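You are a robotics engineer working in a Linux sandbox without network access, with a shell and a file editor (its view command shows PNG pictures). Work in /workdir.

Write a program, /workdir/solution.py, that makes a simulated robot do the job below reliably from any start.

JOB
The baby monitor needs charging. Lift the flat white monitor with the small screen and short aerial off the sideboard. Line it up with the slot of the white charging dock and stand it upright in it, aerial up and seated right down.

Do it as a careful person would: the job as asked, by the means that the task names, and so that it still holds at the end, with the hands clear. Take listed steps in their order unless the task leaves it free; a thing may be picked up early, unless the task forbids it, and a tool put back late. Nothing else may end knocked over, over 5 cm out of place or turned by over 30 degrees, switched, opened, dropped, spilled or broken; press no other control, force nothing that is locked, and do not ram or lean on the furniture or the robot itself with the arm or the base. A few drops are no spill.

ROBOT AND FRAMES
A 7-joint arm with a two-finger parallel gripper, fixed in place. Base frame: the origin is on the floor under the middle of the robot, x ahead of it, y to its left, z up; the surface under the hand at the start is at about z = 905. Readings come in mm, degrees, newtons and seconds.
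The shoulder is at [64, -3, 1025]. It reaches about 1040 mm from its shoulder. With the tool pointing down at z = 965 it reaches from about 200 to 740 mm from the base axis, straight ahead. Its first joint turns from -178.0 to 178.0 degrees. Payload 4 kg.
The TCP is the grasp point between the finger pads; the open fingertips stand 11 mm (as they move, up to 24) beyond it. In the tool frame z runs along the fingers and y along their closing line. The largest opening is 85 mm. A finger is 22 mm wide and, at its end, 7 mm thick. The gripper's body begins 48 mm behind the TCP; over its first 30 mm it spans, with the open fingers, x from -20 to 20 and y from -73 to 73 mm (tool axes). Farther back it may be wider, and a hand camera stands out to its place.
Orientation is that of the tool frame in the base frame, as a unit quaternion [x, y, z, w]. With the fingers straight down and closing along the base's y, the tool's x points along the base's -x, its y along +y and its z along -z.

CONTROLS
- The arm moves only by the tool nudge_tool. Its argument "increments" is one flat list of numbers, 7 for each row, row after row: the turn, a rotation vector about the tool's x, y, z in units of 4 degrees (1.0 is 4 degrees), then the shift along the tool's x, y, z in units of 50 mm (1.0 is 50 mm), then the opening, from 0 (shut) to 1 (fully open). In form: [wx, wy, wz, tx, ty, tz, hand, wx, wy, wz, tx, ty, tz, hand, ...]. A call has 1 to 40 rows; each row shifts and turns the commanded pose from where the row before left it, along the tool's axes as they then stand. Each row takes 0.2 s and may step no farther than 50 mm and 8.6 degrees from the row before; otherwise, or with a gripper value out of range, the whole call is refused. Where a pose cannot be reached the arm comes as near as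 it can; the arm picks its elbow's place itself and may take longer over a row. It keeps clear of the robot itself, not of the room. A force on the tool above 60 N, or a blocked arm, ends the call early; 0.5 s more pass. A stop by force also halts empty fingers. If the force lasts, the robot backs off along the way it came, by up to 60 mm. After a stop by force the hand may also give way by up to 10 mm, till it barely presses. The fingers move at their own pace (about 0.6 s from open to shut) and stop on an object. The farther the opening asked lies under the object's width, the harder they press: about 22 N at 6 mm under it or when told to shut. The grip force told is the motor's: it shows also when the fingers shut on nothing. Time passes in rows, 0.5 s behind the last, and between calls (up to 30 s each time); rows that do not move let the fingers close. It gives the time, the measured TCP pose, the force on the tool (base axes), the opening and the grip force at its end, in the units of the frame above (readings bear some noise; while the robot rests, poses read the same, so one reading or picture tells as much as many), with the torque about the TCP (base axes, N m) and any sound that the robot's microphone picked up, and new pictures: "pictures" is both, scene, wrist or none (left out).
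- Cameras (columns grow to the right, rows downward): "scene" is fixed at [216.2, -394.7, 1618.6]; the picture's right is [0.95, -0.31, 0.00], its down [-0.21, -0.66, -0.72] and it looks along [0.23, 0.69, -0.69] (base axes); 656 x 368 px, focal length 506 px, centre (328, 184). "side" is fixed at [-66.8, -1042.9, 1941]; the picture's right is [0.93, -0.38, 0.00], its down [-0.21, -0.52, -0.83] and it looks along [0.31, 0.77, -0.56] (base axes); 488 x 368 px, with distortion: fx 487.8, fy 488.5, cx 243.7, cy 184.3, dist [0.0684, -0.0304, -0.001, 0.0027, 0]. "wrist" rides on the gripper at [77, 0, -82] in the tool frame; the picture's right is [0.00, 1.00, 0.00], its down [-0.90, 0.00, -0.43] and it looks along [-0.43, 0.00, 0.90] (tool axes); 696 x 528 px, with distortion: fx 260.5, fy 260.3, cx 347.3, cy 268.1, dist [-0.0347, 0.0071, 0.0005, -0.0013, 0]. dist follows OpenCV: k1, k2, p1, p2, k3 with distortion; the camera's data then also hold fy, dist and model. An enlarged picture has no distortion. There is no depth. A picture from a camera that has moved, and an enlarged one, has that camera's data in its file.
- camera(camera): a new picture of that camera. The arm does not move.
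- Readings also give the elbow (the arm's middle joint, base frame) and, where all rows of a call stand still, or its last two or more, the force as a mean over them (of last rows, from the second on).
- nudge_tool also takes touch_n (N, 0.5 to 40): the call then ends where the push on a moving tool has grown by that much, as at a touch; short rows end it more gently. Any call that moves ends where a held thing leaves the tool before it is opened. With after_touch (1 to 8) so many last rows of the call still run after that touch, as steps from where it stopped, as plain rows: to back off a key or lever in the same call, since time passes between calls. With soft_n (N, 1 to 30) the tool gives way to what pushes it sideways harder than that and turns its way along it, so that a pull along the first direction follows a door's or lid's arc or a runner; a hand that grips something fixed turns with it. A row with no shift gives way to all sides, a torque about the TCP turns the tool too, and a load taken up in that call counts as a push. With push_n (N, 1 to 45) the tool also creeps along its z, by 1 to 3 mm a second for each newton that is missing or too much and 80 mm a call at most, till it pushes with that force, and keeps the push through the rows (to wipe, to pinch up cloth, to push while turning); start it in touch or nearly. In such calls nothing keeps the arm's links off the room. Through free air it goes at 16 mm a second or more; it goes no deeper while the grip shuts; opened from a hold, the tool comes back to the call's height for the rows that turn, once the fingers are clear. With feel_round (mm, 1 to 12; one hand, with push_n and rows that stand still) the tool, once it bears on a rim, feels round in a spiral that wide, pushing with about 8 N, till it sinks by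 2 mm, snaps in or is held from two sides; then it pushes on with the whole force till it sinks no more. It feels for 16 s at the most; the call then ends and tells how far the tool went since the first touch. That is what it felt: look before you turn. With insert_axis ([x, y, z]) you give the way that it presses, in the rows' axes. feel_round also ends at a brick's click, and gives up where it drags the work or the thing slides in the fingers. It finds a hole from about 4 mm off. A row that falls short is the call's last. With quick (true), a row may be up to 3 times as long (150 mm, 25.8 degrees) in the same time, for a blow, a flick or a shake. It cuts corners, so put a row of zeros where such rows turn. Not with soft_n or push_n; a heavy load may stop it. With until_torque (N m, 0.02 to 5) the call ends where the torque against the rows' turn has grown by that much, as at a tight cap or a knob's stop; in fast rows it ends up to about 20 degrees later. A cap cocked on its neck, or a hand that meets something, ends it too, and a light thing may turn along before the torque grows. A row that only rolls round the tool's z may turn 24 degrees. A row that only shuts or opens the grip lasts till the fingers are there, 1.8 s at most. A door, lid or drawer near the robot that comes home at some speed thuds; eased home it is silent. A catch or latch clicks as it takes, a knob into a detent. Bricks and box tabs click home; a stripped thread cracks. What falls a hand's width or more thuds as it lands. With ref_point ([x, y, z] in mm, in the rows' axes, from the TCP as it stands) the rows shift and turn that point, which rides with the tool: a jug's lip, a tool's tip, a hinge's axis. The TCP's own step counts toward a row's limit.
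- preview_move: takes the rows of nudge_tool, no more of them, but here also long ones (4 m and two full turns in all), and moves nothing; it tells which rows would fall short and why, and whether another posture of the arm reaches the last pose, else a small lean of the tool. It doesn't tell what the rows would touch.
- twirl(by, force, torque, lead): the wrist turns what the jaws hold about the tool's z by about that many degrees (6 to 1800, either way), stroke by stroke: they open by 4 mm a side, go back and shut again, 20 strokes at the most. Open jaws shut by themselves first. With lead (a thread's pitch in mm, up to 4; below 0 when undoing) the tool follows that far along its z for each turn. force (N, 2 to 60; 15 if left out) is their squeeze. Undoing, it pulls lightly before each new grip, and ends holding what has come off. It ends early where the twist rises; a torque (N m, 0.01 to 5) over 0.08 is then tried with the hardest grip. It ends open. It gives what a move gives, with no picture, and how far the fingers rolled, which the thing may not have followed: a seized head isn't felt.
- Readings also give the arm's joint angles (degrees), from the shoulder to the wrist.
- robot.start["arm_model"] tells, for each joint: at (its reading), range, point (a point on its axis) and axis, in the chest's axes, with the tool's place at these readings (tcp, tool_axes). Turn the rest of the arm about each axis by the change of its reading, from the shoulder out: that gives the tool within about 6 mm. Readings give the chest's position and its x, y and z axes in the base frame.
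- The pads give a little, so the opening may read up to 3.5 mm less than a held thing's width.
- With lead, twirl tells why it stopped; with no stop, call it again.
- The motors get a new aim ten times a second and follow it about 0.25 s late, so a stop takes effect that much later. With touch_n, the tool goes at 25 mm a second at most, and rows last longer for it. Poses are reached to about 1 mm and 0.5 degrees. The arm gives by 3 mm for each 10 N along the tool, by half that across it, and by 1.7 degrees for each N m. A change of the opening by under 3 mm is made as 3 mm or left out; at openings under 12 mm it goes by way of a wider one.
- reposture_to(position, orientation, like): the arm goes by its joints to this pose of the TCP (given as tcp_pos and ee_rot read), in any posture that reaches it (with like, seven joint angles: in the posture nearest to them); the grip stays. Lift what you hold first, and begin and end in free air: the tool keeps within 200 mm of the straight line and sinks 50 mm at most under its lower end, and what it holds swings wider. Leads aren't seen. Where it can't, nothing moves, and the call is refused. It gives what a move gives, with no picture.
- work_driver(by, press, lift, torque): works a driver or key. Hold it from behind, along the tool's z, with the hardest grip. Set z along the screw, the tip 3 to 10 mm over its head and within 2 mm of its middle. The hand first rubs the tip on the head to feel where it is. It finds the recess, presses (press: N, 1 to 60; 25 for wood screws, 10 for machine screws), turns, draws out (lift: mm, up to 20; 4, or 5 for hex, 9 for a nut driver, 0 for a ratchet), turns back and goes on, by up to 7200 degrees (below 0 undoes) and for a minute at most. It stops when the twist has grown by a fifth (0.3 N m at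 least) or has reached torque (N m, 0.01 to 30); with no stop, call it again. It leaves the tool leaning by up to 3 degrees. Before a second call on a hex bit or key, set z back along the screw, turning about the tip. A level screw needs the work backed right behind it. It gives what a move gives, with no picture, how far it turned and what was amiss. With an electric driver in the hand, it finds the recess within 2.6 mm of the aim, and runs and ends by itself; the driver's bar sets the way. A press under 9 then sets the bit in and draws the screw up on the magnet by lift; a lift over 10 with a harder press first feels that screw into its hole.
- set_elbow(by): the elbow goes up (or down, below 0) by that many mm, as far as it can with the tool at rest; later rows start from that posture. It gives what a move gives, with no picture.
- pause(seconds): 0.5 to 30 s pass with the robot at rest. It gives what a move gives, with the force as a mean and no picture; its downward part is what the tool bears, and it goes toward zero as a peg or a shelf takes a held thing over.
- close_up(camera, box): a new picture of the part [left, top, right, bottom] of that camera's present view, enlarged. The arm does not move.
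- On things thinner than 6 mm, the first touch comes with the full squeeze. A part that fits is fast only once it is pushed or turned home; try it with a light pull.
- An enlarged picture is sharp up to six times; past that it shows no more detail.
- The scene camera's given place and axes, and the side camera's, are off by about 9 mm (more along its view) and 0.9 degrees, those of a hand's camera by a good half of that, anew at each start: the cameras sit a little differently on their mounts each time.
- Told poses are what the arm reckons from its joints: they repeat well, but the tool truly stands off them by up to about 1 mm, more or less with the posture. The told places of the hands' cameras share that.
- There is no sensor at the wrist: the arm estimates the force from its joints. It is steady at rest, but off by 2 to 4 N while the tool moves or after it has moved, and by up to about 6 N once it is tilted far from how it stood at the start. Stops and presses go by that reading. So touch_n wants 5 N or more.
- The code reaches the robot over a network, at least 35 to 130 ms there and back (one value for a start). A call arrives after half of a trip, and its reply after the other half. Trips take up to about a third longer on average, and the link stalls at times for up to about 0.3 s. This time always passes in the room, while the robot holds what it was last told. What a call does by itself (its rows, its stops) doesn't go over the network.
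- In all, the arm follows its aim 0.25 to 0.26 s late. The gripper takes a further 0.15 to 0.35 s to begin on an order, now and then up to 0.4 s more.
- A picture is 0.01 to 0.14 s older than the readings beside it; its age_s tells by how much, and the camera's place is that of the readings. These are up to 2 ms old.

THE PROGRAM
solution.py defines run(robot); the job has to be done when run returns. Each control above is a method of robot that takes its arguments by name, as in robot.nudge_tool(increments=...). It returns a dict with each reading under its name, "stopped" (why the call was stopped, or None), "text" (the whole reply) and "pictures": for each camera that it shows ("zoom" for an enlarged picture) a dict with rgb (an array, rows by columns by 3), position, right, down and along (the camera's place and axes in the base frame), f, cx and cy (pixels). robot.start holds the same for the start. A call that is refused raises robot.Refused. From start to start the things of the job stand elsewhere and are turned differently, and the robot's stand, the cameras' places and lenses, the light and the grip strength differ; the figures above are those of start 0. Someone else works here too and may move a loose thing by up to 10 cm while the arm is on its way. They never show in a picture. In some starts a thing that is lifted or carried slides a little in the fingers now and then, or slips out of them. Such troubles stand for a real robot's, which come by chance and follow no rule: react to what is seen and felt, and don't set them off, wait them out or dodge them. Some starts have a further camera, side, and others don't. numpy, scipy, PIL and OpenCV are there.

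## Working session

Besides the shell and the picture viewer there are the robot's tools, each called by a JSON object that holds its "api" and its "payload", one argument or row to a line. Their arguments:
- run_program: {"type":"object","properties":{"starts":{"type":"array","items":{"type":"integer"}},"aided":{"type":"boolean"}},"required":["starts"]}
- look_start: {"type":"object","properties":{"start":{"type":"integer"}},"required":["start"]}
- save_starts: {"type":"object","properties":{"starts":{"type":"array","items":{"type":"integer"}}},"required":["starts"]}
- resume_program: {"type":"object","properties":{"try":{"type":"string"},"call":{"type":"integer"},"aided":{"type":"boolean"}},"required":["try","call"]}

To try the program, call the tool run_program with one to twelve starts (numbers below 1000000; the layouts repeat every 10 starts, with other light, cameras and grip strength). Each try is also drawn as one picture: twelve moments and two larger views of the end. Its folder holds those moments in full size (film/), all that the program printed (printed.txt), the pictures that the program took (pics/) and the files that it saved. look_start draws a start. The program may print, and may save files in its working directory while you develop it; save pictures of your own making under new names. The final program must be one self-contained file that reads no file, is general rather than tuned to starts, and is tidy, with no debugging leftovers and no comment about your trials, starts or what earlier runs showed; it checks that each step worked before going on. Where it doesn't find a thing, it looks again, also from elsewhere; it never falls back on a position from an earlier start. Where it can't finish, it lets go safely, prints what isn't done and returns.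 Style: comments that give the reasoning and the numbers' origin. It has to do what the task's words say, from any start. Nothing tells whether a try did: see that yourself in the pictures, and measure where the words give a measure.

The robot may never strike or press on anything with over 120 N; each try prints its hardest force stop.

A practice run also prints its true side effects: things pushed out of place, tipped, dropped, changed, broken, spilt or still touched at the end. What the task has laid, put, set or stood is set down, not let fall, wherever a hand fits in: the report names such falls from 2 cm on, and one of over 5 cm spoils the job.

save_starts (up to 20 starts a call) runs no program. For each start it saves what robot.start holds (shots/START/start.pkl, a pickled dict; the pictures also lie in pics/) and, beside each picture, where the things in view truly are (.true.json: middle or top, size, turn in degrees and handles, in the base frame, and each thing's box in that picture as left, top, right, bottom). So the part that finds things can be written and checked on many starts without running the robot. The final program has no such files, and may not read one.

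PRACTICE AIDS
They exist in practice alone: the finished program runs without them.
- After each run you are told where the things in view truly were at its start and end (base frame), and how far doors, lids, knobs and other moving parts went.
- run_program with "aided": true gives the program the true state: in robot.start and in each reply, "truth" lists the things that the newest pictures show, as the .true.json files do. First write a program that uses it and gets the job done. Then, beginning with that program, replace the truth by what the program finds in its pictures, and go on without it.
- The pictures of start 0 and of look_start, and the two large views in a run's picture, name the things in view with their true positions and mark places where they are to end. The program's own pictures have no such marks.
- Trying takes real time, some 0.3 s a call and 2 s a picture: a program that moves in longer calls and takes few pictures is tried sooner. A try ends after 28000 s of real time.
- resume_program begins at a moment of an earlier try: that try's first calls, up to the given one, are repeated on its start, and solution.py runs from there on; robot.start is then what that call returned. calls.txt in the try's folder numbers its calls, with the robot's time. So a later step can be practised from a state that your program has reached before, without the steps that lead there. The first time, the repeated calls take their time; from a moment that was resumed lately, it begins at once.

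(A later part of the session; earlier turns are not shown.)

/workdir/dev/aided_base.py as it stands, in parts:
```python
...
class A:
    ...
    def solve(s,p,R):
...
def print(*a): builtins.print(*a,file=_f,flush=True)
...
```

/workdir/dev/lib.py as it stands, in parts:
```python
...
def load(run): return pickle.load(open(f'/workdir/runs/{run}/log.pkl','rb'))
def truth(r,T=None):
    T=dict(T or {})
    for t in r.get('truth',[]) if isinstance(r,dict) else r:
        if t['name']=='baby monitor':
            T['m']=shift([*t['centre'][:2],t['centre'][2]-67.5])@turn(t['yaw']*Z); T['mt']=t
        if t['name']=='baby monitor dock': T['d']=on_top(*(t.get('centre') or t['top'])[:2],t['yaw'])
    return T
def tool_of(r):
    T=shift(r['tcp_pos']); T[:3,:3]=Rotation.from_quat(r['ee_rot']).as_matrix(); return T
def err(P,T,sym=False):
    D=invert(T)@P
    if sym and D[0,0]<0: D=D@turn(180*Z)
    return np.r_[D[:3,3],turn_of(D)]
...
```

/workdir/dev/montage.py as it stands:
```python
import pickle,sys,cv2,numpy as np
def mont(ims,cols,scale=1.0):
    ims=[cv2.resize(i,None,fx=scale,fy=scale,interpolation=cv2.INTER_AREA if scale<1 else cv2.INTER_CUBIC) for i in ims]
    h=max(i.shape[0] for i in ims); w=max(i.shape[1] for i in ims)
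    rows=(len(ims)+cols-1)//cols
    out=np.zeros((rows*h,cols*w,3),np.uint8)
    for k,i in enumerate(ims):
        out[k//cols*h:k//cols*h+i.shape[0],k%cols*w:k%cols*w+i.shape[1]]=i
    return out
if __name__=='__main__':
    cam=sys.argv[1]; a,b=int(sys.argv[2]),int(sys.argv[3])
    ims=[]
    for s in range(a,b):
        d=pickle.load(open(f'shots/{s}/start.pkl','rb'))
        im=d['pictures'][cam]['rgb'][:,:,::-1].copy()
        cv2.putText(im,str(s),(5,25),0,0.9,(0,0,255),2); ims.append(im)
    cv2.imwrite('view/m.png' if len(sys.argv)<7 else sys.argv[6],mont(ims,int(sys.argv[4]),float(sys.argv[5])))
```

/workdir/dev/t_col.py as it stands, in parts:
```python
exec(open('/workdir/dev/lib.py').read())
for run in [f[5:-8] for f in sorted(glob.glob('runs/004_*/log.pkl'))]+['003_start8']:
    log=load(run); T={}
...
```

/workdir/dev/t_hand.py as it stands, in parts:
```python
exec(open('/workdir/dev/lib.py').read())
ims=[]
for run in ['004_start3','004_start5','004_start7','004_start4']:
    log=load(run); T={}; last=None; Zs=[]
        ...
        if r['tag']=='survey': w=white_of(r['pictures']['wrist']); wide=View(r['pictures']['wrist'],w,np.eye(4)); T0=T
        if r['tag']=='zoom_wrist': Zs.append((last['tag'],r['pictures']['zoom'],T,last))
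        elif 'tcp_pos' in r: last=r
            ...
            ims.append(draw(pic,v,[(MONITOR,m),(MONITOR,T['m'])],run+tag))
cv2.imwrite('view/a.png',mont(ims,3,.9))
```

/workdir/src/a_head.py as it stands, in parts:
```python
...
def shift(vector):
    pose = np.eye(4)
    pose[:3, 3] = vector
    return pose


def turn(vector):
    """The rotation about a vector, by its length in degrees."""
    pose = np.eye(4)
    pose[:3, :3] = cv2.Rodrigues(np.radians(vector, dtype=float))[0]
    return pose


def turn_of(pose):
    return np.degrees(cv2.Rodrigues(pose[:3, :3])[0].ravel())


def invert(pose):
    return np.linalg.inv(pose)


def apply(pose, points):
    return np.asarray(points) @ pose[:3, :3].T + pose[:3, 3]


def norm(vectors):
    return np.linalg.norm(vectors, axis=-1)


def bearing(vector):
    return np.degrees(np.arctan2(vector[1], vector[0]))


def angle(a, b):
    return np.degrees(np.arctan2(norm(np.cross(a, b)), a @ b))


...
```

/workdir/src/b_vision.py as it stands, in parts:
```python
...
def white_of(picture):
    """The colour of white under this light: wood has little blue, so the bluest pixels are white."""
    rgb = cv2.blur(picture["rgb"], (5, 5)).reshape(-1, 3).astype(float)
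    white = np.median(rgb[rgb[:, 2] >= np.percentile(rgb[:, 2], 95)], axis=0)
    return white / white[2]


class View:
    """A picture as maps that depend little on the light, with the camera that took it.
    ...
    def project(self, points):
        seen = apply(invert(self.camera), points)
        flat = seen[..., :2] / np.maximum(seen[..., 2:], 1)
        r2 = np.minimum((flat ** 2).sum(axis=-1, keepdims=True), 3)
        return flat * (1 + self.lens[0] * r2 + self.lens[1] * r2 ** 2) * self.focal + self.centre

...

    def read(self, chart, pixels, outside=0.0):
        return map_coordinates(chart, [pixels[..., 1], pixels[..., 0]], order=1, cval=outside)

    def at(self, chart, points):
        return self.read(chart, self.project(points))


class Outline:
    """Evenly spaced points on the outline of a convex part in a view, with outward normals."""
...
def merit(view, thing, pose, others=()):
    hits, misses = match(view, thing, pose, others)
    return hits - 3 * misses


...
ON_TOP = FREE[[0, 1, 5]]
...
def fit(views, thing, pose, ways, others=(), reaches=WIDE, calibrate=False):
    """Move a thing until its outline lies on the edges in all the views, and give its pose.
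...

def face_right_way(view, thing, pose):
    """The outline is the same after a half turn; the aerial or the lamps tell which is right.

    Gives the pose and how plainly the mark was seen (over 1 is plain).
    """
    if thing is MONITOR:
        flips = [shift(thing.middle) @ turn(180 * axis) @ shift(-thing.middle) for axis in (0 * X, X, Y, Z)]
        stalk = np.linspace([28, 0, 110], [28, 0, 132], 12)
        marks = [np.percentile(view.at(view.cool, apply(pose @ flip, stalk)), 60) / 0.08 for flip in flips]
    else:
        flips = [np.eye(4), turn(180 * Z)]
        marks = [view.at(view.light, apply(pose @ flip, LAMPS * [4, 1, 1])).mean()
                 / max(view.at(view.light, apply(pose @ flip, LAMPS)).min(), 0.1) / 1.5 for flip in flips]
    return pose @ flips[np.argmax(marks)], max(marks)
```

```bash
cd /workdir; for r in 004_start2 004_start3 004_start4 004_start5; do echo $r; grep -h -A1 -E '^(dockview|overmon|carry|insert|away)' runs/$r/out.txt | grep -v '^--' | cut -c1-170; done; python3 - <<'E'
import pickle
log=pickle.load(open('/workdir/runs/004_start2/log.pkl','rb')); print(log[19]['text']); print({k:(v if k!='rgb' else v.shape) for k,v in log[19]['pictures']['wrist'].items()}); print({k:(v if k!='rgb' else v.shape) for k,v in log[20]['pictures']['zoom'].items()})
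E
```

```text
004_start2
dockview  t=5.9 p=[599.4, 117.9, 1084.8] F=[-0.8, 0.7, -0.7] M=[-0.02, -0.2, 0.0] w=85.0 g=0.1 stop=None ([532.0, -10.0, 972.0], 12.0, 0, [905.0, 1040.0]) []
      err [ 0.1  0.8 -0.2] [ 0.1  0.  -0.1] [9.2, 26.2, -5.0, 66.3, 2.3, 77.7, 128.9]
dockview  t=13.2 p=[591.2, 154.2, 1084.5] F=[-0.3, 1.4, -1.9] M=[-0.13, -0.12, 0.0] w=85.0 g=0.1 stop=None ([532.0, -10.0, 972.0], 12.0, 0, [905.0, 1040.0]) []
      err [ 0.4 -0.2 -0.5] [ 0.1  0.1 -0.4] [42.7, 30.4, 48.5, 67.5, -24.7, 81.5, -116.3]
overmon   t=16.9 p=[531.8, -8.6, 1086.5] F=[-0.3, 1.5, -0.7] M=[-0.23, 0.0, 0.08] w=85.0 g=0.0 stop=None ([532.0, -10.0, 972.0], 12.0, 0, [905.0, 1040.0]) []
      err [-0.2  1.4 -0.5] [ 0.5  0.  -0.1] [33.5, 29.7, 61.8, 72.6, -26.3, 92.4, -144.2]
carry     t=26.2 p=[604.6, 138.7, 1046.0] F=[-0.7, 1.5, -0.6] M=[-0.2, -0.12, -0.01] w=28.0 g=36.2 stop=None ([605.0, 139.0, 1021.0], 56.0, 1, [953.0, 1089.0]) []
      err [-0.4  0.7 -1. ] [-0.3  0.4  0.1] [34.5, 40.5, 46.9, 56.3, -28.0, 93.3, -120.9]
insert    t=30.3 p=[604.9, 138.1, 1009.3] F=[-0.8, -0.2, -0.2] M=[-0.08, -0.02, 0.16] w=28.0 g=35.6 stop=stopped in row 12: the force on the tool changed by as much as wa
      err [-0.1  0.1 10.3] [ 0.1 -0.1 -0.1] [35.6, 40.9, 46.3, 62.8, -28.4, 86.6, -119.5]
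away      t=33.4 p=[605.2, 137.4, 1084.2] F=[-0.3, 0.8, 0.0] M=[-0.16, -0.01, 0.04] w=85.0 g=0.0 stop=None ([605.0, 139.0, 984.0], 56.0, 0, [917.0, 1052.0]) []
      err [ 0.4 -0.5 -0.1] [0. 0. 0.] [32.3, 39.6, 46.1, 49.6, -27.8, 99.2, -122.6]
004_start3
dockview  t=5.6 p=[624.9, 246.6, 1084.6] F=[-0.6, -1.2, 0.9] M=[0.19, -0.11, -0.1] w=85.2 g=0.1 stop=None ([525.0, 4.0, 972.0], -168.0, 0, [905.0, 1040.0]) []
      err [-1.   0.1 -0.4] [-0.2  0.2  0. ] [22.6, 36.7, -3.0, 48.4, 2.7, 85.2, -134.9]
dockview  t=12.9 p=[638.7, 209.9, 1084.3] F=[-1.0, 0.8, 0.9] M=[-0.07, 0.0, -0.03] w=85.2 g=0.0 stop=None ([525.0, 4.0, 972.0], -168.0, 0, [905.0, 1040.0]) []
      err [-0.2 -0.6 -0.7] [0.5 0.  0.3] [0.7, 43.5, -52.1, 48.4, 36.0, 89.6, 112.8]
overmon   t=19.3 p=[524.8, 3.3, 1087.0] F=[-0.6, 1.1, -0.1] M=[-0.02, 0.02, -0.03] w=85.2 g=0.0 stop=None ([525.0, 4.0, 972.0], -168.0, 0, [905.0, 1040.0]) []
      err [-0.2 -0.7  0. ] [-0.3  0.2 -0.4] [-15.4, 23.3, -25.3, 71.8, 9.9, 87.2, 2.9]
carry     t=30.4 p=[603.9, 158.1, 1047.6] F=[-0.4, 0.7, -1.0] M=[-0.12, -0.24, -0.04] w=0.0 g=25.5 stop=stopped in row 14: the held thing left the tool; the commanded pos
      err [-38.1 -73.9   0.6] [ 0.2  0.2 49.9] [14.3, 37.1, -3.8, 53.6, 2.1, 89.5, -108.5]
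overmon   t=35.8 p=[597.1, 147.1, 1087.0] F=[0.0, 0.2, 1.9] M=[0.04, -0.02, -0.02] w=84.8 g=0.1 stop=None ([597.0, 148.0, 972.0], 115.0, 0, [905.0, 1040.0]) []
      err [ 0.1 -0.9  0. ] [ 0.1 -0.1 -0.1] [11.7, 35.8, -8.0, 49.2, 4.6, 95.3, -82.9]
carry     t=46.1 p=[642.0, 231.8, 1046.9] F=[0.4, -1.6, -0.5] M=[0.27, 0.06, -0.04] w=28.0 g=36.2 stop=None ([642.0, 232.0, 1012.0], 39.0, 0, [944.0, 1079.0]) []
      err [ 0.  -0.2 -0.1] [-0.1 -0.  -0.2] [23.6, 48.6, 7.4, 31.5, -5.6, 100.0, -160.8]
insert    t=49.7 p=[642.8, 232.0, 1019.9] F=[-1.4, -1.1, 2.4] M=[0.28, -0.12, 0.14] w=28.0 g=36.1 stop=stopped in row 9: the force on the tool changed by as much as was a
      err [ 0.8  0.  20.9] [-0.1 -0.1 -0.1] [23.9, 47.9, 7.5, 38.0, -5.5, 94.2, -160.4]
away      t=53.2 p=[642.7, 231.8, 1094.9] F=[-1.3, -0.1, 0.8] M=[0.02, -0.14, -0.07] w=85.2 g=0.0 stop=None ([643.0, 232.0, 984.0], 39.0, 0, [917.0, 1052.0]) []
      err [ 0.5 -0.2  0.2] [-0.3  0.2  0. ] [22.0, 55.4, 7.7, 7.8, -7.3, 117.0, -162.0]
004_start4
dockview  t=6.6 p=[762.9, 27.8, 1084.6] F=[-0.2, 1.3, 1.1] M=[-0.05, -0.14, 0.04] w=85.1 g=0.0 stop=None ([547.0, -58.0, 972.0], 34.0, 0, [905.0, 1040.0]) []
      err [-0.1  0.1 -0.4] [ 0.1  0.2 -0. ] [0.7, 43.3, -3.6, 38.7, 2.2, 78.4, 130.6]
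dockview  t=14.0 p=[761.1, 66.2, 1083.8] F=[0.4, 2.4, -1.6] M=[-0.25, -0.08, -0.03] w=85.1 g=0.1 stop=None ([547.0, -58.0, 972.0], 34.0, 0, [905.0, 1040.0]) []
      err [ 0.4  0.3 -1.2] [ 0.2 -0.3 -0.4] [19.3, 45.1, 41.9, 41.2, -32.5, 80.7, -119.6]
overmon   t=22.9 p=[530.0, -32.8, 1085.9] F=[1.4, 2.0, 0.3] M=[-0.05, 0.27, 0.15] w=85.1 g=0.0 stop=None ([547.0, -58.0, 972.0], 34.0, 0, [905.0, 1040.0]) []
      err [ 0.2 -0.3  0.3] [-0.4  0.3  0.2] [8.7, 14.6, 1.5, 85.5, 18.6, 71.7, 112.4]
carry     t=38.3 p=[797.9, 48.6, 1049.9] F=[0.7, 1.1, -1.7] M=[-0.24, 0.01, 0.09] w=75.9 g=23.6 stop=None ([799.0, 50.0, 1021.0], 121.0, 0, [954.0, 1089.0]) []
      err [-0.1 -0.4 -1.1] [-0.  -0.   0.2] [7.2, 54.8, 39.4, 25.0, -45.0, 89.1, -142.3]
insert    t=42.8 p=[798.2, 48.8, 1013.3] F=[1.2, 0.8, 0.3] M=[0.15, 0.07, 0.24] w=75.9 g=23.5 stop=stopped in row 12: the force on the tool changed by as much as was aske
      err [ 0.2 -0.2 10.3] [0.1 0.2 0.3] [9.5, 54.3, 38.9, 34.1, -44.3, 82.5, -138.4]
away      t=45.8 p=[776.2, 35.5, 1083.3] F=[0.9, 1.6, -1.5] M=[-0.07, -0.06, 0.09] w=85.1 g=0.1 stop=None ([799.0, 50.0, 984.0], 121.0, 0, [917.0, 1052.0]) []
      err [-0.2 -0.2 -0.5] [-0.1 -0.1 -0. ] [6.7, 50.8, 38.6, 27.1, -43.3, 91.3, -141.3]
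004_start5
dockview  t=4.9 p=[531.5, 141.8, 1085.6] F=[-0.9, -0.4, 1.2] M=[0.08, -0.31, -0.02] w=85.0 g=0.0 stop=None ([540.0, -15.0, 972.0], -81.0, 0, [905.0, 1040.0]) []
      err [0.7 1.1 0.6] [-0. -0.  0.] [18.5, 17.4, 2.9, 79.2, -1.1, 73.5, 131.3]
dockview  t=12.2 p=[519.1, 176.1, 1085.2] F=[0.7, -0.6, -0.9] M=[0.12, -0.07, 0.12] w=85.0 g=0.0 stop=None ([540.0, -15.0, 972.0], -81.0, 0, [905.0, 1040.0]) []
      err [-0.6 -1.3  0.2] [-0.1 -0.2 -0.4] [56.0, 21.4, 51.7, 80.7, -18.6, 75.8, -118.3]
overmon   t=19.4 p=[541.1, -15.2, 1085.9] F=[-0.5, 0.5, 0.3] M=[-0.03, 0.0, 0.13] w=85.0 g=0.0 stop=None ([540.0, -15.0, 972.0], -81.0, 0, [905.0, 1040.0]) []
      err [ 1.1 -0.2 -1.1] [ 0.2 -0.1  0.1] [5.2, 23.4, 12.1, 69.7, -5.1, 87.4, 105.3]
carry     t=33.4 p=[535.2, 161.8, 1047.6] F=[-0.3, -2.1, -0.1] M=[0.37, -0.13, 0.05] w=28.0 g=42.7 stop=None ([535.0, 161.0, 1023.0], 40.0, 0, [956.0, 1091.0]) []
      err [ 0.2 -0.2  0.6] [ 0.3 -0.  -0. ] [51.8, 35.9, 63.6, 72.6, -32.0, 89.7, -133.1]
insert    t=37.5 p=[535.1, 161.7, 1008.6] F=[-1.9, -0.8, 2.2] M=[0.3, -0.37, 0.17] w=28.0 g=42.8 stop=stopped in row 12: the force on the tool changed by as much as was a
      err [ 0.1 -0.3  9.6] [-0.2  0.2  0.2] [52.4, 37.5, 62.5, 77.8, -32.8, 84.0, -131.6]
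away      t=40.8 p=[534.3, 161.7, 1084.0] F=[0.9, -0.5, -0.2] M=[0.17, 0.09, -0.15] w=84.7 g=0.1 stop=None ([535.0, 161.0, 984.0], 40.0, 0, [917.0, 1052.0]) []
      err [-0.8 -0.1  0.7] [ 0.  -0.1 -0. ] [50.4, 34.6, 63.1, 66.5, -30.5, 95.4, -135.5]
2.56 times; it has an f, cx and cy of its ownTraceback (most recent call last):
  File "<stdin>", line 2, in <module>
KeyError: 'wrist'
```

```bash
cd /workdir; cat > dev/t_rect.py <<'E'
exec(open('/workdir/dev/lib.py').read())
ims=[]
for run in ['004_start9','004_start19','004_start6','004_start4','004_start7','004_start2','003_start8','003_start9']:
    log=load(run); T={}; last=None; Zs=[]
    for r in log:
        T=truth(r,T)
        if r['tag']=='survey': w=white_of(r['pictures']['wrist']); T0=T
        if r['tag']=='zoom_wrist': Zs.append((last['tag'],r['pictures']['zoom'],T,last))
        elif 'tcp_pos' in r: last=r
    Zs=[z for z in Zs if z[0]=='dockview']
    if not Zs: print(run,[r['tag'] for r in log]); continue
    V=[View(z[1],w,np.eye(4)) for z in Zs]
    d=fit(V,DOCK,T0['d'],ON_TOP,calibrate=True)
    g=np.stack(np.meshgrid(np.arange(-80,80,1/3),np.arange(70,-70,-1/3),[30.]),-1)[:,:,0]
    for v,z in zip(V,Zs):
        px=v.project(apply(d,g)).astype(np.float32)
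        im=cv2.remap(z[1]['rgb'][:,:,::-1].copy(),px[...,0],px[...,1],cv2.INTER_LINEAR)
        cv2.rectangle(im,((80-42)*3,(70-17)*3),((80+42)*3,(70+17)*3),(0,0,255),1); cv2.putText(im,run,(5,20),0,.6,(0,0,255),2); ims.append(im)
cv2.imwrite('view/a.png',mont(ims,4,1))
E
python3 dev/t_rect.py
```

```text
003_start8 ['start', 'repost', 'survey', 'overmon', 'pre', 'zoom_wrist', 'pre2', 'atgrasp', 'shut', 'zoom_wrist', 'lift', 'zoom_wrist', 'zoom_scene', 'carry', 'zoom_wrist', 'zoom_scene', 'hover', 'insert', 'zoom_wrist', 'open', 'away', 'zoom_wrist', 'zoom_scene']
003_start9 ['start', 'repost', 'survey', 'overdock', 'zoom_wrist', 'overmon', 'pre', 'zoom_wrist', 'pre2', 'atgrasp', 'shut', 'zoom_wrist', 'lift', 'zoom_wrist', 'zoom_scene', 'carry', 'zoom_wrist', 'zoom_scene', 'hover', 'insert', 'zoom_wrist', 'open', 'away', 'zoom_wrist', 'zoom_scene']
```

View /workdir/view/a.png

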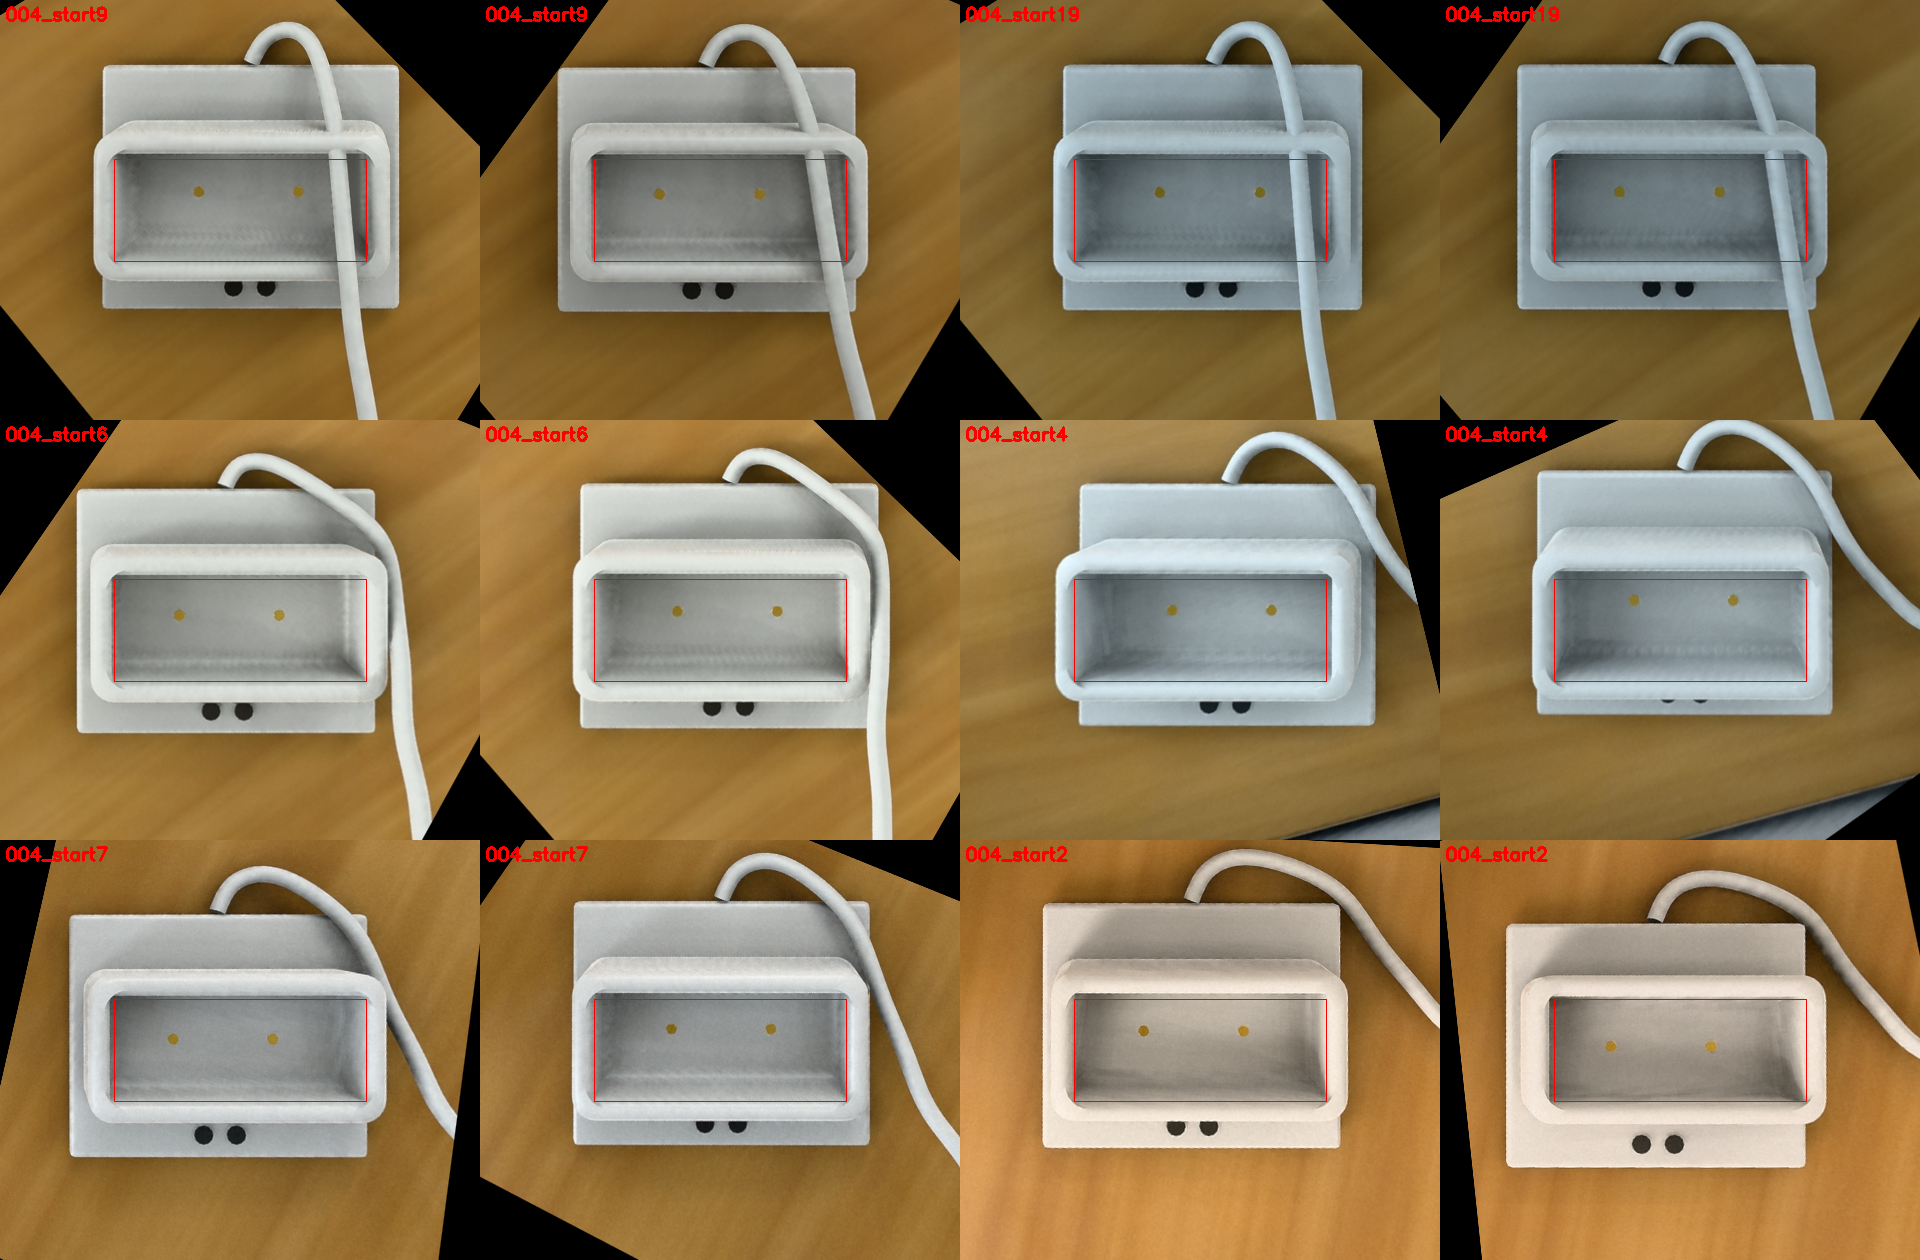

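```bash
cd /workdir; python3 - <<'E'
s=open('src/b_vision.py').read()
old=s[s.index("def face_right_way"):]
new='''def lowest(pose):
    """How high the monitor's lowest point is over the top."""
    return apply(pose, MONITOR.points)[:, 2].min() - TOP


def face_right_way(view, thing, pose):
    """The outline is much the same after a half turn; the aerial or the lamps tell which is right.

    Gives the pose and how plainly that mark shows (from 1 on it is plain).
    """
    if thing is DOCK:
        poses = [pose, pose @ turn(180 * Z)]
        marks = [view.at(view.light, apply(pose, LAMPS * [4, 1, 1])).mean()
                 / max(view.at(view.light, apply(pose, LAMPS)).min(), 0.1) / 2 for pose in poses]
    else:
        poses = [pose @ shift(thing.middle) @ turn(180 * axis) @ shift(-thing.middle)
                 for axis in (0 * X, Z, X, Y)]
        poses = [other for other in poses if lowest(other) > lowest(pose) - 10]
        stalk = np.linspace([28, 0, 110], [28, 0, 132], 12)
        marks = [2 * np.mean(np.abs(view.at(view.cool, apply(pose, stalk)) - 0.25) < 0.18) for pose in poses]
    return poses[np.argmax(marks)], max(marks)


def settle(view, thing, pose, ways, others=()):
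    """Fit a thing from a rough pose. Gives the pose and its merit, which is 1 at best."""
    pose, _ = face_right_way(view, thing, fit([view], thing, pose, ways, others))
    pose, mark = face_right_way(view, thing, fit([view], thing, pose, ways, others))
    doubt = 0.3 if thing is MONITOR and mark < 1 else 0  # the dock's lamps hide behind its collar
    return pose, merit(view, thing, pose, others) - doubt


def cord_in_slot(views, dock):
    """Where along the slot (x of the dock) the cord lies across it, or None.

    The cord is 6 mm thick and, being in the light, is brighter than the slot on both its sides.
    """
    along = np.arange(-38, 39.0)
    across = np.arange(-12, 13, 2.0)
    ridges = []
    for slant in np.linspace(-0.6, 0.6, 13):
        x = along[:, None] + slant * across
        line = np.stack([x, across + 0 * x, RIM + 0 * x], axis=-1)
        shown = []
        for view in views:
            left, cord, right = (view.at(view.blue, apply(dock, line + side * X)) for side in (-5, 0, 5))
            shown.append(np.median(cord / np.maximum(np.maximum(left, right), 0.06), axis=1))
        ridges.append(np.min(shown, axis=0))
    ridge = np.max(ridges, axis=0)
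    return along[ridge.argmax()] if ridge.max() > 1.1 else None
'''
s=s.replace(old,new)
s=s.replace('''    def read(self, chart''','''    def blank(self, points):
        """Take a convex body out of the picture."""
        hull = cv2.convexHull(self.project(points).round().astype(np.int32))
        for chart, nothing in ((self.warm, np.nan), (self.wood, 0), (self.white, 0)):
            cv2.fillConvexPoly(chart, hull, nothing)

    def read(self, chart''')
open('src/b_vision.py','w').write(s)
E
cat > src/c_plan.py <<'E'


# --------------------------------------------------------------------------------------- planning

OPEN = 85.0
SAFE = 160.0  # the empty hand travels this high over the top; the docked aerial ends at 147
CARRY = 50.0  # the foot's height when carried: over the rim after a slide, yet a short fall


def fingertip(opening):
    """How far the fingertips stand beyond the TCP: the task gives 11 mm open and 24 mm at most."""
    return 24 - 13 * (opening / OPEN) ** 2


def hand_balls(opening):
    """Balls (x, y, z, radius in the tool frame) that cover the gripper, its camera and the wrist."""
    balls = [(0, 0, -100, 42), (77, 0, -88, 32), (-55, 0, -112, 28), (55, 25, -170, 35), (55, -25, -170, 35),
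             (0, 0, -160, 48), (0, 0, -235, 50), (0, 0, -310, 60)]
    for side in (-1, 1):
        balls += [(x, side * (opening / 2 + 3.5), fingertip(opening) - 3, 4) for x in (-7.5, 7.5)]
        balls += [(0, side * (opening / 2 + 14), -28, 15), (0, side * (45 + opening / 9), -65, 19)]
    return np.array(balls, float)


def hand_height(tool, opening=OPEN):
    balls = hand_balls(opening)
    return (apply(tool, balls[:, :3])[:, 2] - balls[:, 3]).min() - TOP


def backed_off(tool, least=75):
    """The pose back along the fingers from which the hand can travel."""
    return tool @ shift(-max(least, (SAFE - hand_height(tool)) / max(-tool[2, 2], 0.3)) * Z)


def hung(monitor, height=CARRY):
    return shift((height - lowest(monitor)) * Z) @ monitor


def placed_at(pose, other):
    """One pose's orientation at another's place."""
    return shift(other[:3, 3] - pose[:3, 3]) @ pose


def sweep(start, end, step=30, degrees=8, long_way=False, upright=False):
    """Poses from one to another. The turn is made of a tilt and a spin about the tool's own z or,
    to keep a held thing upright, about the vertical. A spin can go either way round."""
    first, last = (placed_at(pose, np.eye(4)) for pose in (start, end))
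    if not upright:
        first, last = first.T, last.T
    change = last @ first.T
    axis = np.cross(change[2, :3], Z)
    tilt = angle(change[2, :3], Z) * axis / max(norm(axis), 1e-9)
    spin = bearing((change @ turn(-tilt))[:3, 0])
    if long_way:
        spin -= np.copysign(360, spin)
    way = end[:3, 3] - start[:3, 3]
    count = int(max(norm(way) / step, np.hypot(spin, norm(tilt)) / degrees)) + 1
    poses = []
    for share in np.arange(1, count + 1) / count:
        turned = turn(share * spin * Z) @ turn(share * tilt) @ first
        poses.append(shift(start[:3, 3] + share * way) @ (turned if upright else turned.T))
    return poses


def ways_round(start, end, via, upright=False):
    """Paths from one pose to another: turning on the way, at either end or at a further place."""
    for long_way in (False, True):
        yield sweep(start, end, long_way=long_way, upright=upright)
        for place in [end, start] + via:
            before, after = placed_at(start, place), placed_at(end, place)
            yield (sweep(start, before) + sweep(before, after, long_way=long_way, upright=upright)
                   + sweep(after, end))


class Arm:
    """The arm's kinematics, to try a motion before it is made."""

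    def __init__(self, start):
        model = start["arm_model"]
        chest, tool = shift(start["chest position"]), shift(model["tcp"])
        chest[:3, :3], tool[:3, :3] = np.transpose(start["chest axes"]), np.transpose(model["tool_axes"])
        self.told, self.tool = np.array(model["at"]), chest @ tool
        self.points = apply(chest, model["point"])
        self.axes = model["axis"] @ chest[:3, :3].T / norm(model["axis"])[:, None]
        self.wrist = apply(invert(self.tool), self.points[5])
        # A margin for the real arm's own choice of posture; the elbow is never quite stretched.
        self.low, self.high = np.transpose(model["range"]) + [[4], [-4]]
        self.low[3] = 14

    def stretch(self, tool):
        """The distance from the shoulder to the wrist; the links allow 735 mm."""
        return norm(apply(tool, self.wrist) - self.points[1])

    def towards(self, joints, goal):
        """The least change of the joints that brings the tool to a pose, as the arm itself moves."""
        for _ in range(25):
            links, points, axes = np.eye(4), [], []
            for point, axis, change in zip(self.points, self.axes, np.radians(joints - self.told)):
                points.append(apply(links, point))
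                axes.append(links[:3, :3] @ axis)
                links[:3, :3] = links[:3, :3] @ cv2.Rodrigues(axis * change)[0]
                links[:3, 3] = points[-1] - links[:3, :3] @ point
            tool = links @ self.tool
            error = np.r_[(goal - tool)[:3, 3] / 300, np.radians(turn_of(goal @ invert(tool)))]
            if np.abs(error).max() < 0.003:
                return joints
            slopes = np.c_[np.cross(axes, tool[:3, 3] - points) / 300, axes]
            change = np.degrees(slopes @ np.linalg.solve(slopes.T @ slopes + 1e-4 * np.eye(6), error))
            joints = joints + change / max(1, np.abs(change).max() / 20)
        return None

    def follow(self, joints, path):
        """The joints at the end of a path, or None where the arm cannot follow it."""
        low, high = np.minimum(self.low, joints - 1), np.maximum(self.high, joints + 1)
        for goal in path:
            joints = self.towards(joints, goal)
            if joints is None or (joints < low).any() or (joints > high).any():
                return None
        return joints

    def posture(self, tool):
        """The plain posture for a pose: the elbow up, in the upright plane through the wrist."""
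        heading = bearing(apply(tool, self.wrist) - self.points[1])
        roll = (bearing(tool[:3, 0]) - heading + 180) % 360 - 180
        return self.towards(np.array([heading, 30, 0, 60, 0, 85, roll]), tool)


class Room:
    """What the hand keeps clear of: the top, the wall behind it and the coloured things on it."""

    def __init__(self, view, dock, monitor):
        # The wall's foot is the longest line beyond the dock with wood before it and white behind.
        centre = dock[:3, 3]
        gaps, runs = np.arange(30, 500, 3.0), np.arange(-450, 451, 30.0)
        best = 0.1
        self.normal, self.distance = np.r_[centre[:2], 0] / norm(centre[:2]), norm(centre[:2]) + 220
        for heading in bearing(centre) + np.arange(-85, 85):
            normal, along = turn(heading * Z)[:3, :2].T
            line = centre + gaps[:, None, None] * normal + runs[:, None] * along
            score = sum(view.at(view.wood, line - near * normal) * view.at(view.white, line + near * normal)
                        for near in (5, 15)) * view.at(view.white, line + 80 * normal) / 2
            score = score.mean(axis=1)
            if score.max() > best:
                best, self.normal, self.distance = score.max(), normal, centre @ normal + gaps[score.argmax()]
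        self.along = np.cross(self.normal, Z)

        # A coloured thing is taken to cover all of the top that it hides.
        cool = view.cool.copy()
        cv2.fillConvexPoly(cool, Outline(view, BODY, monitor).corners.round().astype(np.int32), 0)
        cool = cv2.erode(cool, np.ones((5, 5)))
        spots = np.array([self.spot(depth, centre @ self.along + run)
                          for depth in range(0, 450, 10) for run in range(-800, 800, 10)])
        self.clutter = spots[view.at(cool, spots) > 0.5]

    def depth(self, points):
        """The distance from the wall."""
        return self.distance - points @ self.normal

    def spot(self, depth, run):
        return (self.distance - depth) * self.normal + run * self.along + TOP * Z

    def cost(self, tool, opening, dock):
        """How tight a pose of the hand is; infinite where it would touch."""
        balls = hand_balls(opening)
        centres, radii = apply(tool, balls[:, :3]), balls[:, 3]
        wall = (self.depth(centres) - radii).min()
        gaps = [centres[:, 2] - TOP]
        for part in DOCK.parts:
            gaps.append(norm(np.maximum(np.abs(apply(invert(dock), centres)) - part.max(axis=0), 0)))
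        if wall < 16 or (gaps - radii).min() < 1:
            return np.inf
        cost = 2 * max(0, 55 - wall)  # the plug stands 35 mm out of the wall, the switch less
        low = centres[:, 2] - radii < TOP + SAFE
        if len(self.clutter) and low.any():
            gap = (norm(centres[low, None, :2] - self.clutter[:, :2]) - radii[low, None]).min()
            cost += 5 * max(0, 25 - gap)
        return cost


class Grip:
    """A way to hold the monitor: `pose` is the tool's in the monitor's frame."""

    def __init__(self, across, lean, place, flipped, cost):
        closing = np.eye(4) if across is Y else turn(90 * Z)
        self.pose = shift(place) @ turn(-lean * across) @ closing @ turn(180 * flipped * Z) @ DOWN
        self.width = 28 if across is Y else 76
        self.opening = min(self.width + 30, OPEN)  # for letting go
        self.cost = cost + 20 * (self.pose[2, 0] > 0.2)  # a camera on the upper side sees little


def all_grips():
    """The deepest grips that leave 5 mm between the monitor and the palm, 48 mm behind the TCP.

    Straight down across the thickness is best. Leaning grips reach farther and can stand a fallen
    monitor up. An upright grip across the width has the aerial under the palm and so is shallow.
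    """
    table = [(Y, lean, (-3, 0, 77), lean / 2) for lean in (0, 15, 30, 45)]
    table.append((X, 0, (0, 0, 94), 120))
    for side in (-1, 1):
        table += [(X, side * 35, (0, 0, 75), 25), (X, side * 50, (0, side * 6, 72), 35),
                  (X, side * 65, (0, side * 6, 68), 50), (X, side * 90, (0, side * 3, 60), 60),
                  (Y, side * 60, (side * -10, 0, 62), 60), (X, side * 20, (0, 0, 93), 110)]
    return [Grip(across, lean, place, flipped, cost)
            for across, lean, place, cost in table for flipped in (False, True)]


class Planner:
    """Chooses grips, places and paths that the arm can make without touching anything."""

    def __init__(self, arm, room, dock):
        self.arm, self.room, self.dock = arm, room, dock
        self.grips = all_grips()

    def cost(self, tool, opening):
        stretch = self.arm.stretch(tool)
        if stretch > 730:
            return np.inf
        return self.room.cost(tool, opening, self.dock) + max(0, stretch - 690)

    def follow(self, joints, path, opening):
        if joints is None or any(np.isinf(self.cost(tool, opening)) for tool in path):
            return None
        return self.arm.follow(joints, path)

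    def travel(self, joints, start, end):
        """A path for the empty hand, high over the things, and the joints at its end."""
        middle = (start[:3, 3] + end[:3, 3])[:2]
        inner = shift(np.r_[450 * middle / norm(middle), TOP + SAFE + 80])
        floor = min(hand_height(start), hand_height(end), SAFE) - 10
        for path in ways_round(start, end, [inner]):
            if min(hand_height(tool) for tool in path) > floor:
                after = self.follow(joints, path, OPEN)
                if after is not None:
                    return path, after
        return None, None

    def free_spots(self, monitor):
        """Places on the top beside the dock, on the monitor's side and away from the wall and the edge."""
        room, dock = self.room, self.dock[:3, 3]
        spots = [dock + 125 * turn(heading * Z)[:3, 0] for heading in range(0, 360, 30)]
        deepest = max(260, room.depth(monitor[:3, 3]))
        side = np.copysign(1, (monitor[:3, 3] - dock) @ room.along) * room.along
        spots = [spot for spot in spots if 130 < room.depth(spot) < deepest and (spot - dock) @ side > -40]
        return sorted(spots, key=lambda spot: norm(spot - monitor[:3, 3]) + abs(room.depth(spot) - 230))[:3]

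    def in_dock(self, backwards, aside=0.0):
        return self.dock @ shift([aside, 0, SEAT]) @ turn(180 * backwards * Z)

    def on_spot(self, monitor, rest):
        """Poses on the best free spot, turned every way."""
        spot = self.free_spots(monitor)[0]
        return [shift(spot) @ turn(yaw * Z) @ rest for yaw in range(0, 360, 30)]

    def grip_cost(self, monitor, grip, opening):
        tool = monitor @ grip.pose
        if tool[2, 2] > -0.35:
            return np.inf
        return self.cost(tool, opening) + self.cost(backed_off(tool), opening) / 2

    def rank(self, monitor, goals):
        """All pairs of a grip and a goal that fit at both ends, the cheapest first."""
        pairs = []
        for grip in self.grips:
            here = grip.cost + self.grip_cost(monitor, grip, OPEN)
            if np.isfinite(here):
                pairs += [(here + cost + self.grip_cost(goal, grip, grip.opening), grip, goal)
                          for cost, goal in goals]
        return sorted((pair for pair in pairs if np.isfinite(pair[0])), key=lambda pair: pair[0])

    def goals(self, monitor):
        """Lists of (cost, pose): the dock, then standing on the top, then lying there anew.

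        A place on the top costs what the way on from it does.
        """
        goals = [(0, self.in_dock(False)), (100, self.in_dock(True))]  # the screen is best in front
        yield goals
        rests = [STANDING]
        if monitor[2, 2] < 0.7:
            rests.append(nearest_rest(monitor))
        for rest in rests:
            onward = [(self.rank(pose, goals), pose) for pose in self.on_spot(monitor, rest)]
            goals = [(pairs[0][0], pose) for pairs, pose in onward if pairs]
            yield goals

    def carry(self, joints, monitor, grip, goal):
        """The monitor's path from where it hangs to a free spot, turned as the goal is, or None.

        The rest of the way is tried too: over the goal, down, and the open hand back out.
        """
        centre = shift(MONITOR.middle)
        over = hung(goal)
        docking = norm((goal - self.dock)[:2, 3]) < 20
        stages = [over]
        if docking:
            stages = [shift(np.r_[(spot - goal[:3, 3])[:2], 0]) @ over for spot in self.free_spots(monitor)]
        end = goal @ grip.pose
        for stage in stages:
            rest = [pose @ grip.pose for pose in sweep(stage, over) + sweep(over, goal)]
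            for path in ways_round(hung(monitor) @ centre, stage @ centre, [], upright=True):
                path = [hung(pose @ invert(centre)) for pose in path]
                after = self.follow(joints, [pose @ grip.pose for pose in path] + rest, grip.width)
                if self.follow(after, sweep(end, backed_off(end)), grip.opening) is not None:
                    return path
        return None

    def choose(self, joints, tool, monitor):
        """A grip, a goal and the empty hand's path to the grip, or None."""
        for goals in self.goals(monitor):
            reached = {}
            for _, grip, goal in self.rank(monitor, goals)[:15]:
                if grip not in reached:
                    hold = monitor @ grip.pose
                    path, after = self.travel(joints, tool, backed_off(hold))
                    after = self.follow(after, sweep(backed_off(hold), hold), OPEN)
                    reached[grip] = path, self.follow(after, sweep(hold, hung(monitor) @ grip.pose), grip.width)
                path, after = reached[grip]
                if after is not None and self.carry(after, monitor, grip, goal):
                    return grip, goal, path
        return None


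def nearest_rest(monitor):
    """The resting pose on the origin that has the same side up as the monitor has."""
    flips = [shift(MONITOR.middle) @ turn(180 * axis) @ shift(-MONITOR.middle) for axis in (0 * Z, Z)]
    rests = [rest @ flip for rest in MONITOR.rests for flip in flips]
    return max(rests, key=lambda rest: rest[2, :3] @ monitor[2, :3])
E
cat > dev/t_room.py <<'E'
exec(open('/workdir/dev/lib.py').read())
for run in [f[5:-8] for f in sorted(glob.glob('runs/004_*/log.pkl'))]+['003_start8']:
    log=load(run); T={}; last=None; Zs=[]
    for r in log:
        T=truth(r,T)
        if r['tag']=='survey': w=white_of(r['pictures']['wrist']); wide=View(r['pictures']['wrist'],w,np.eye(4)); T0=T; rs=r
        if r['tag']=='zoom_wrist': Zs.append((last['tag'],r['pictures']['zoom'],T,last))
        elif 'tcp_pos' in r: last=r
    Zs=[z for z in Zs if z[0]=='dockview']; cord='-'
    if Zs:
        V=[View(z[1],w,np.eye(4)) for z in Zs]
        d=fit(V,DOCK,T0['d'],ON_TOP,calibrate=True); wide.mount=V[0].mount; cord=cord_in_slot(V,d)
    t0=time.time(); room=Room(wide,T0['d'],T0['m']); t1=time.time()
    arm=Arm(log[0]); P=Planner(arm,room,T0['d'])
    c=P.choose(np.array(rs['joint angles']),tool_of(rs),T0['m'])
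    g=c[0]
    print(run,'cord',cord,'wall',round(bearing(room.normal),1),round(room.distance),len(room.clutter),(room.clutter@room.along).min().round() if len(room.clutter) else '',f'{t1-t0:.1f} {time.time()-t1:.1f}',g.width,g.pose[:3,3],g.pose[:3,2],'cam',g.pose[:3,0],err(c[1],T0['d'])[[2,5]],len(c[2]))
E
python3 dev/t_room.py
```

```text
004_start0 cord None wall 44.8 695 227 812.0 0.4 0.0 28 [-3.  0. 77.] [ 0.  0. -1.] cam [-1.  0. -0.] [12.  0.] 33
004_start1 cord None wall 46.5 680 206 887.0 0.4 0.1 28 [-3.  0. 77.] [ 0.26  0.   -0.97] cam [-0.97  0.   -0.26] [12.  0.] 9
004_start19 cord 33.0 wall 89.5 694 259 803.0 0.4 0.0 28 [-3.  0. 77.] [ 0.  0. -1.] cam [-1.  0. -0.] [12.  0.] 8
004_start2 cord None wall 45.8 688 268 828.0 0.4 0.0 28 [-3.  0. 77.] [ 0.  0. -1.] cam [-1.  0. -0.] [12.  0.] 40
004_start3 cord None wall 45.9 686 256 819.0 0.4 0.0 28 [-3.  0. 77.] [ 0.26  0.   -0.97] cam [-0.97  0.   -0.26] [12.  0.] 19
004_start4 cord None wall 45.5 687 352 875.0 0.4 0.2 76 [ 0.  6. 72.] [-0.   -0.77 -0.64] cam [ 0.    0.64 -0.77] [12.  0.] 6
004_start5 cord None wall 44.8 695 215 822.0 0.4 0.1 28 [-3.  0. 77.] [ 0.  0. -1.] cam [-1.  0. -0.] [12.  0.] 7
004_start6 cord None wall 45.5 686 174 813.0 0.4 0.3 76 [ 0.  0. 75.] [ 0.   -0.57 -0.82] cam [-0.   -0.82  0.57] [12.  0.] 23
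004_start7 cord None wall 44.5 696 237 854.0 0.4 0.1 28 [-3.  0. 77.] [ 0.  0. -1.] cam [-1.  0. -0.] [12.  0.] 39
004_start9 cord 34.0 wall 90.5 691 260 823.0 0.4 0.0 28 [-3.  0. 77.] [ 0.  0. -1.] cam [-1.  0. -0.] [12.  0.] 8
003_start8 cord - wall 44.9 679 212 804.0 0.4 0.4 76 [ 0. -6. 72.] [ 0.    0.77 -0.64] cam [-0.   -0.64 -0.77] [ 12. 180.] 30
```

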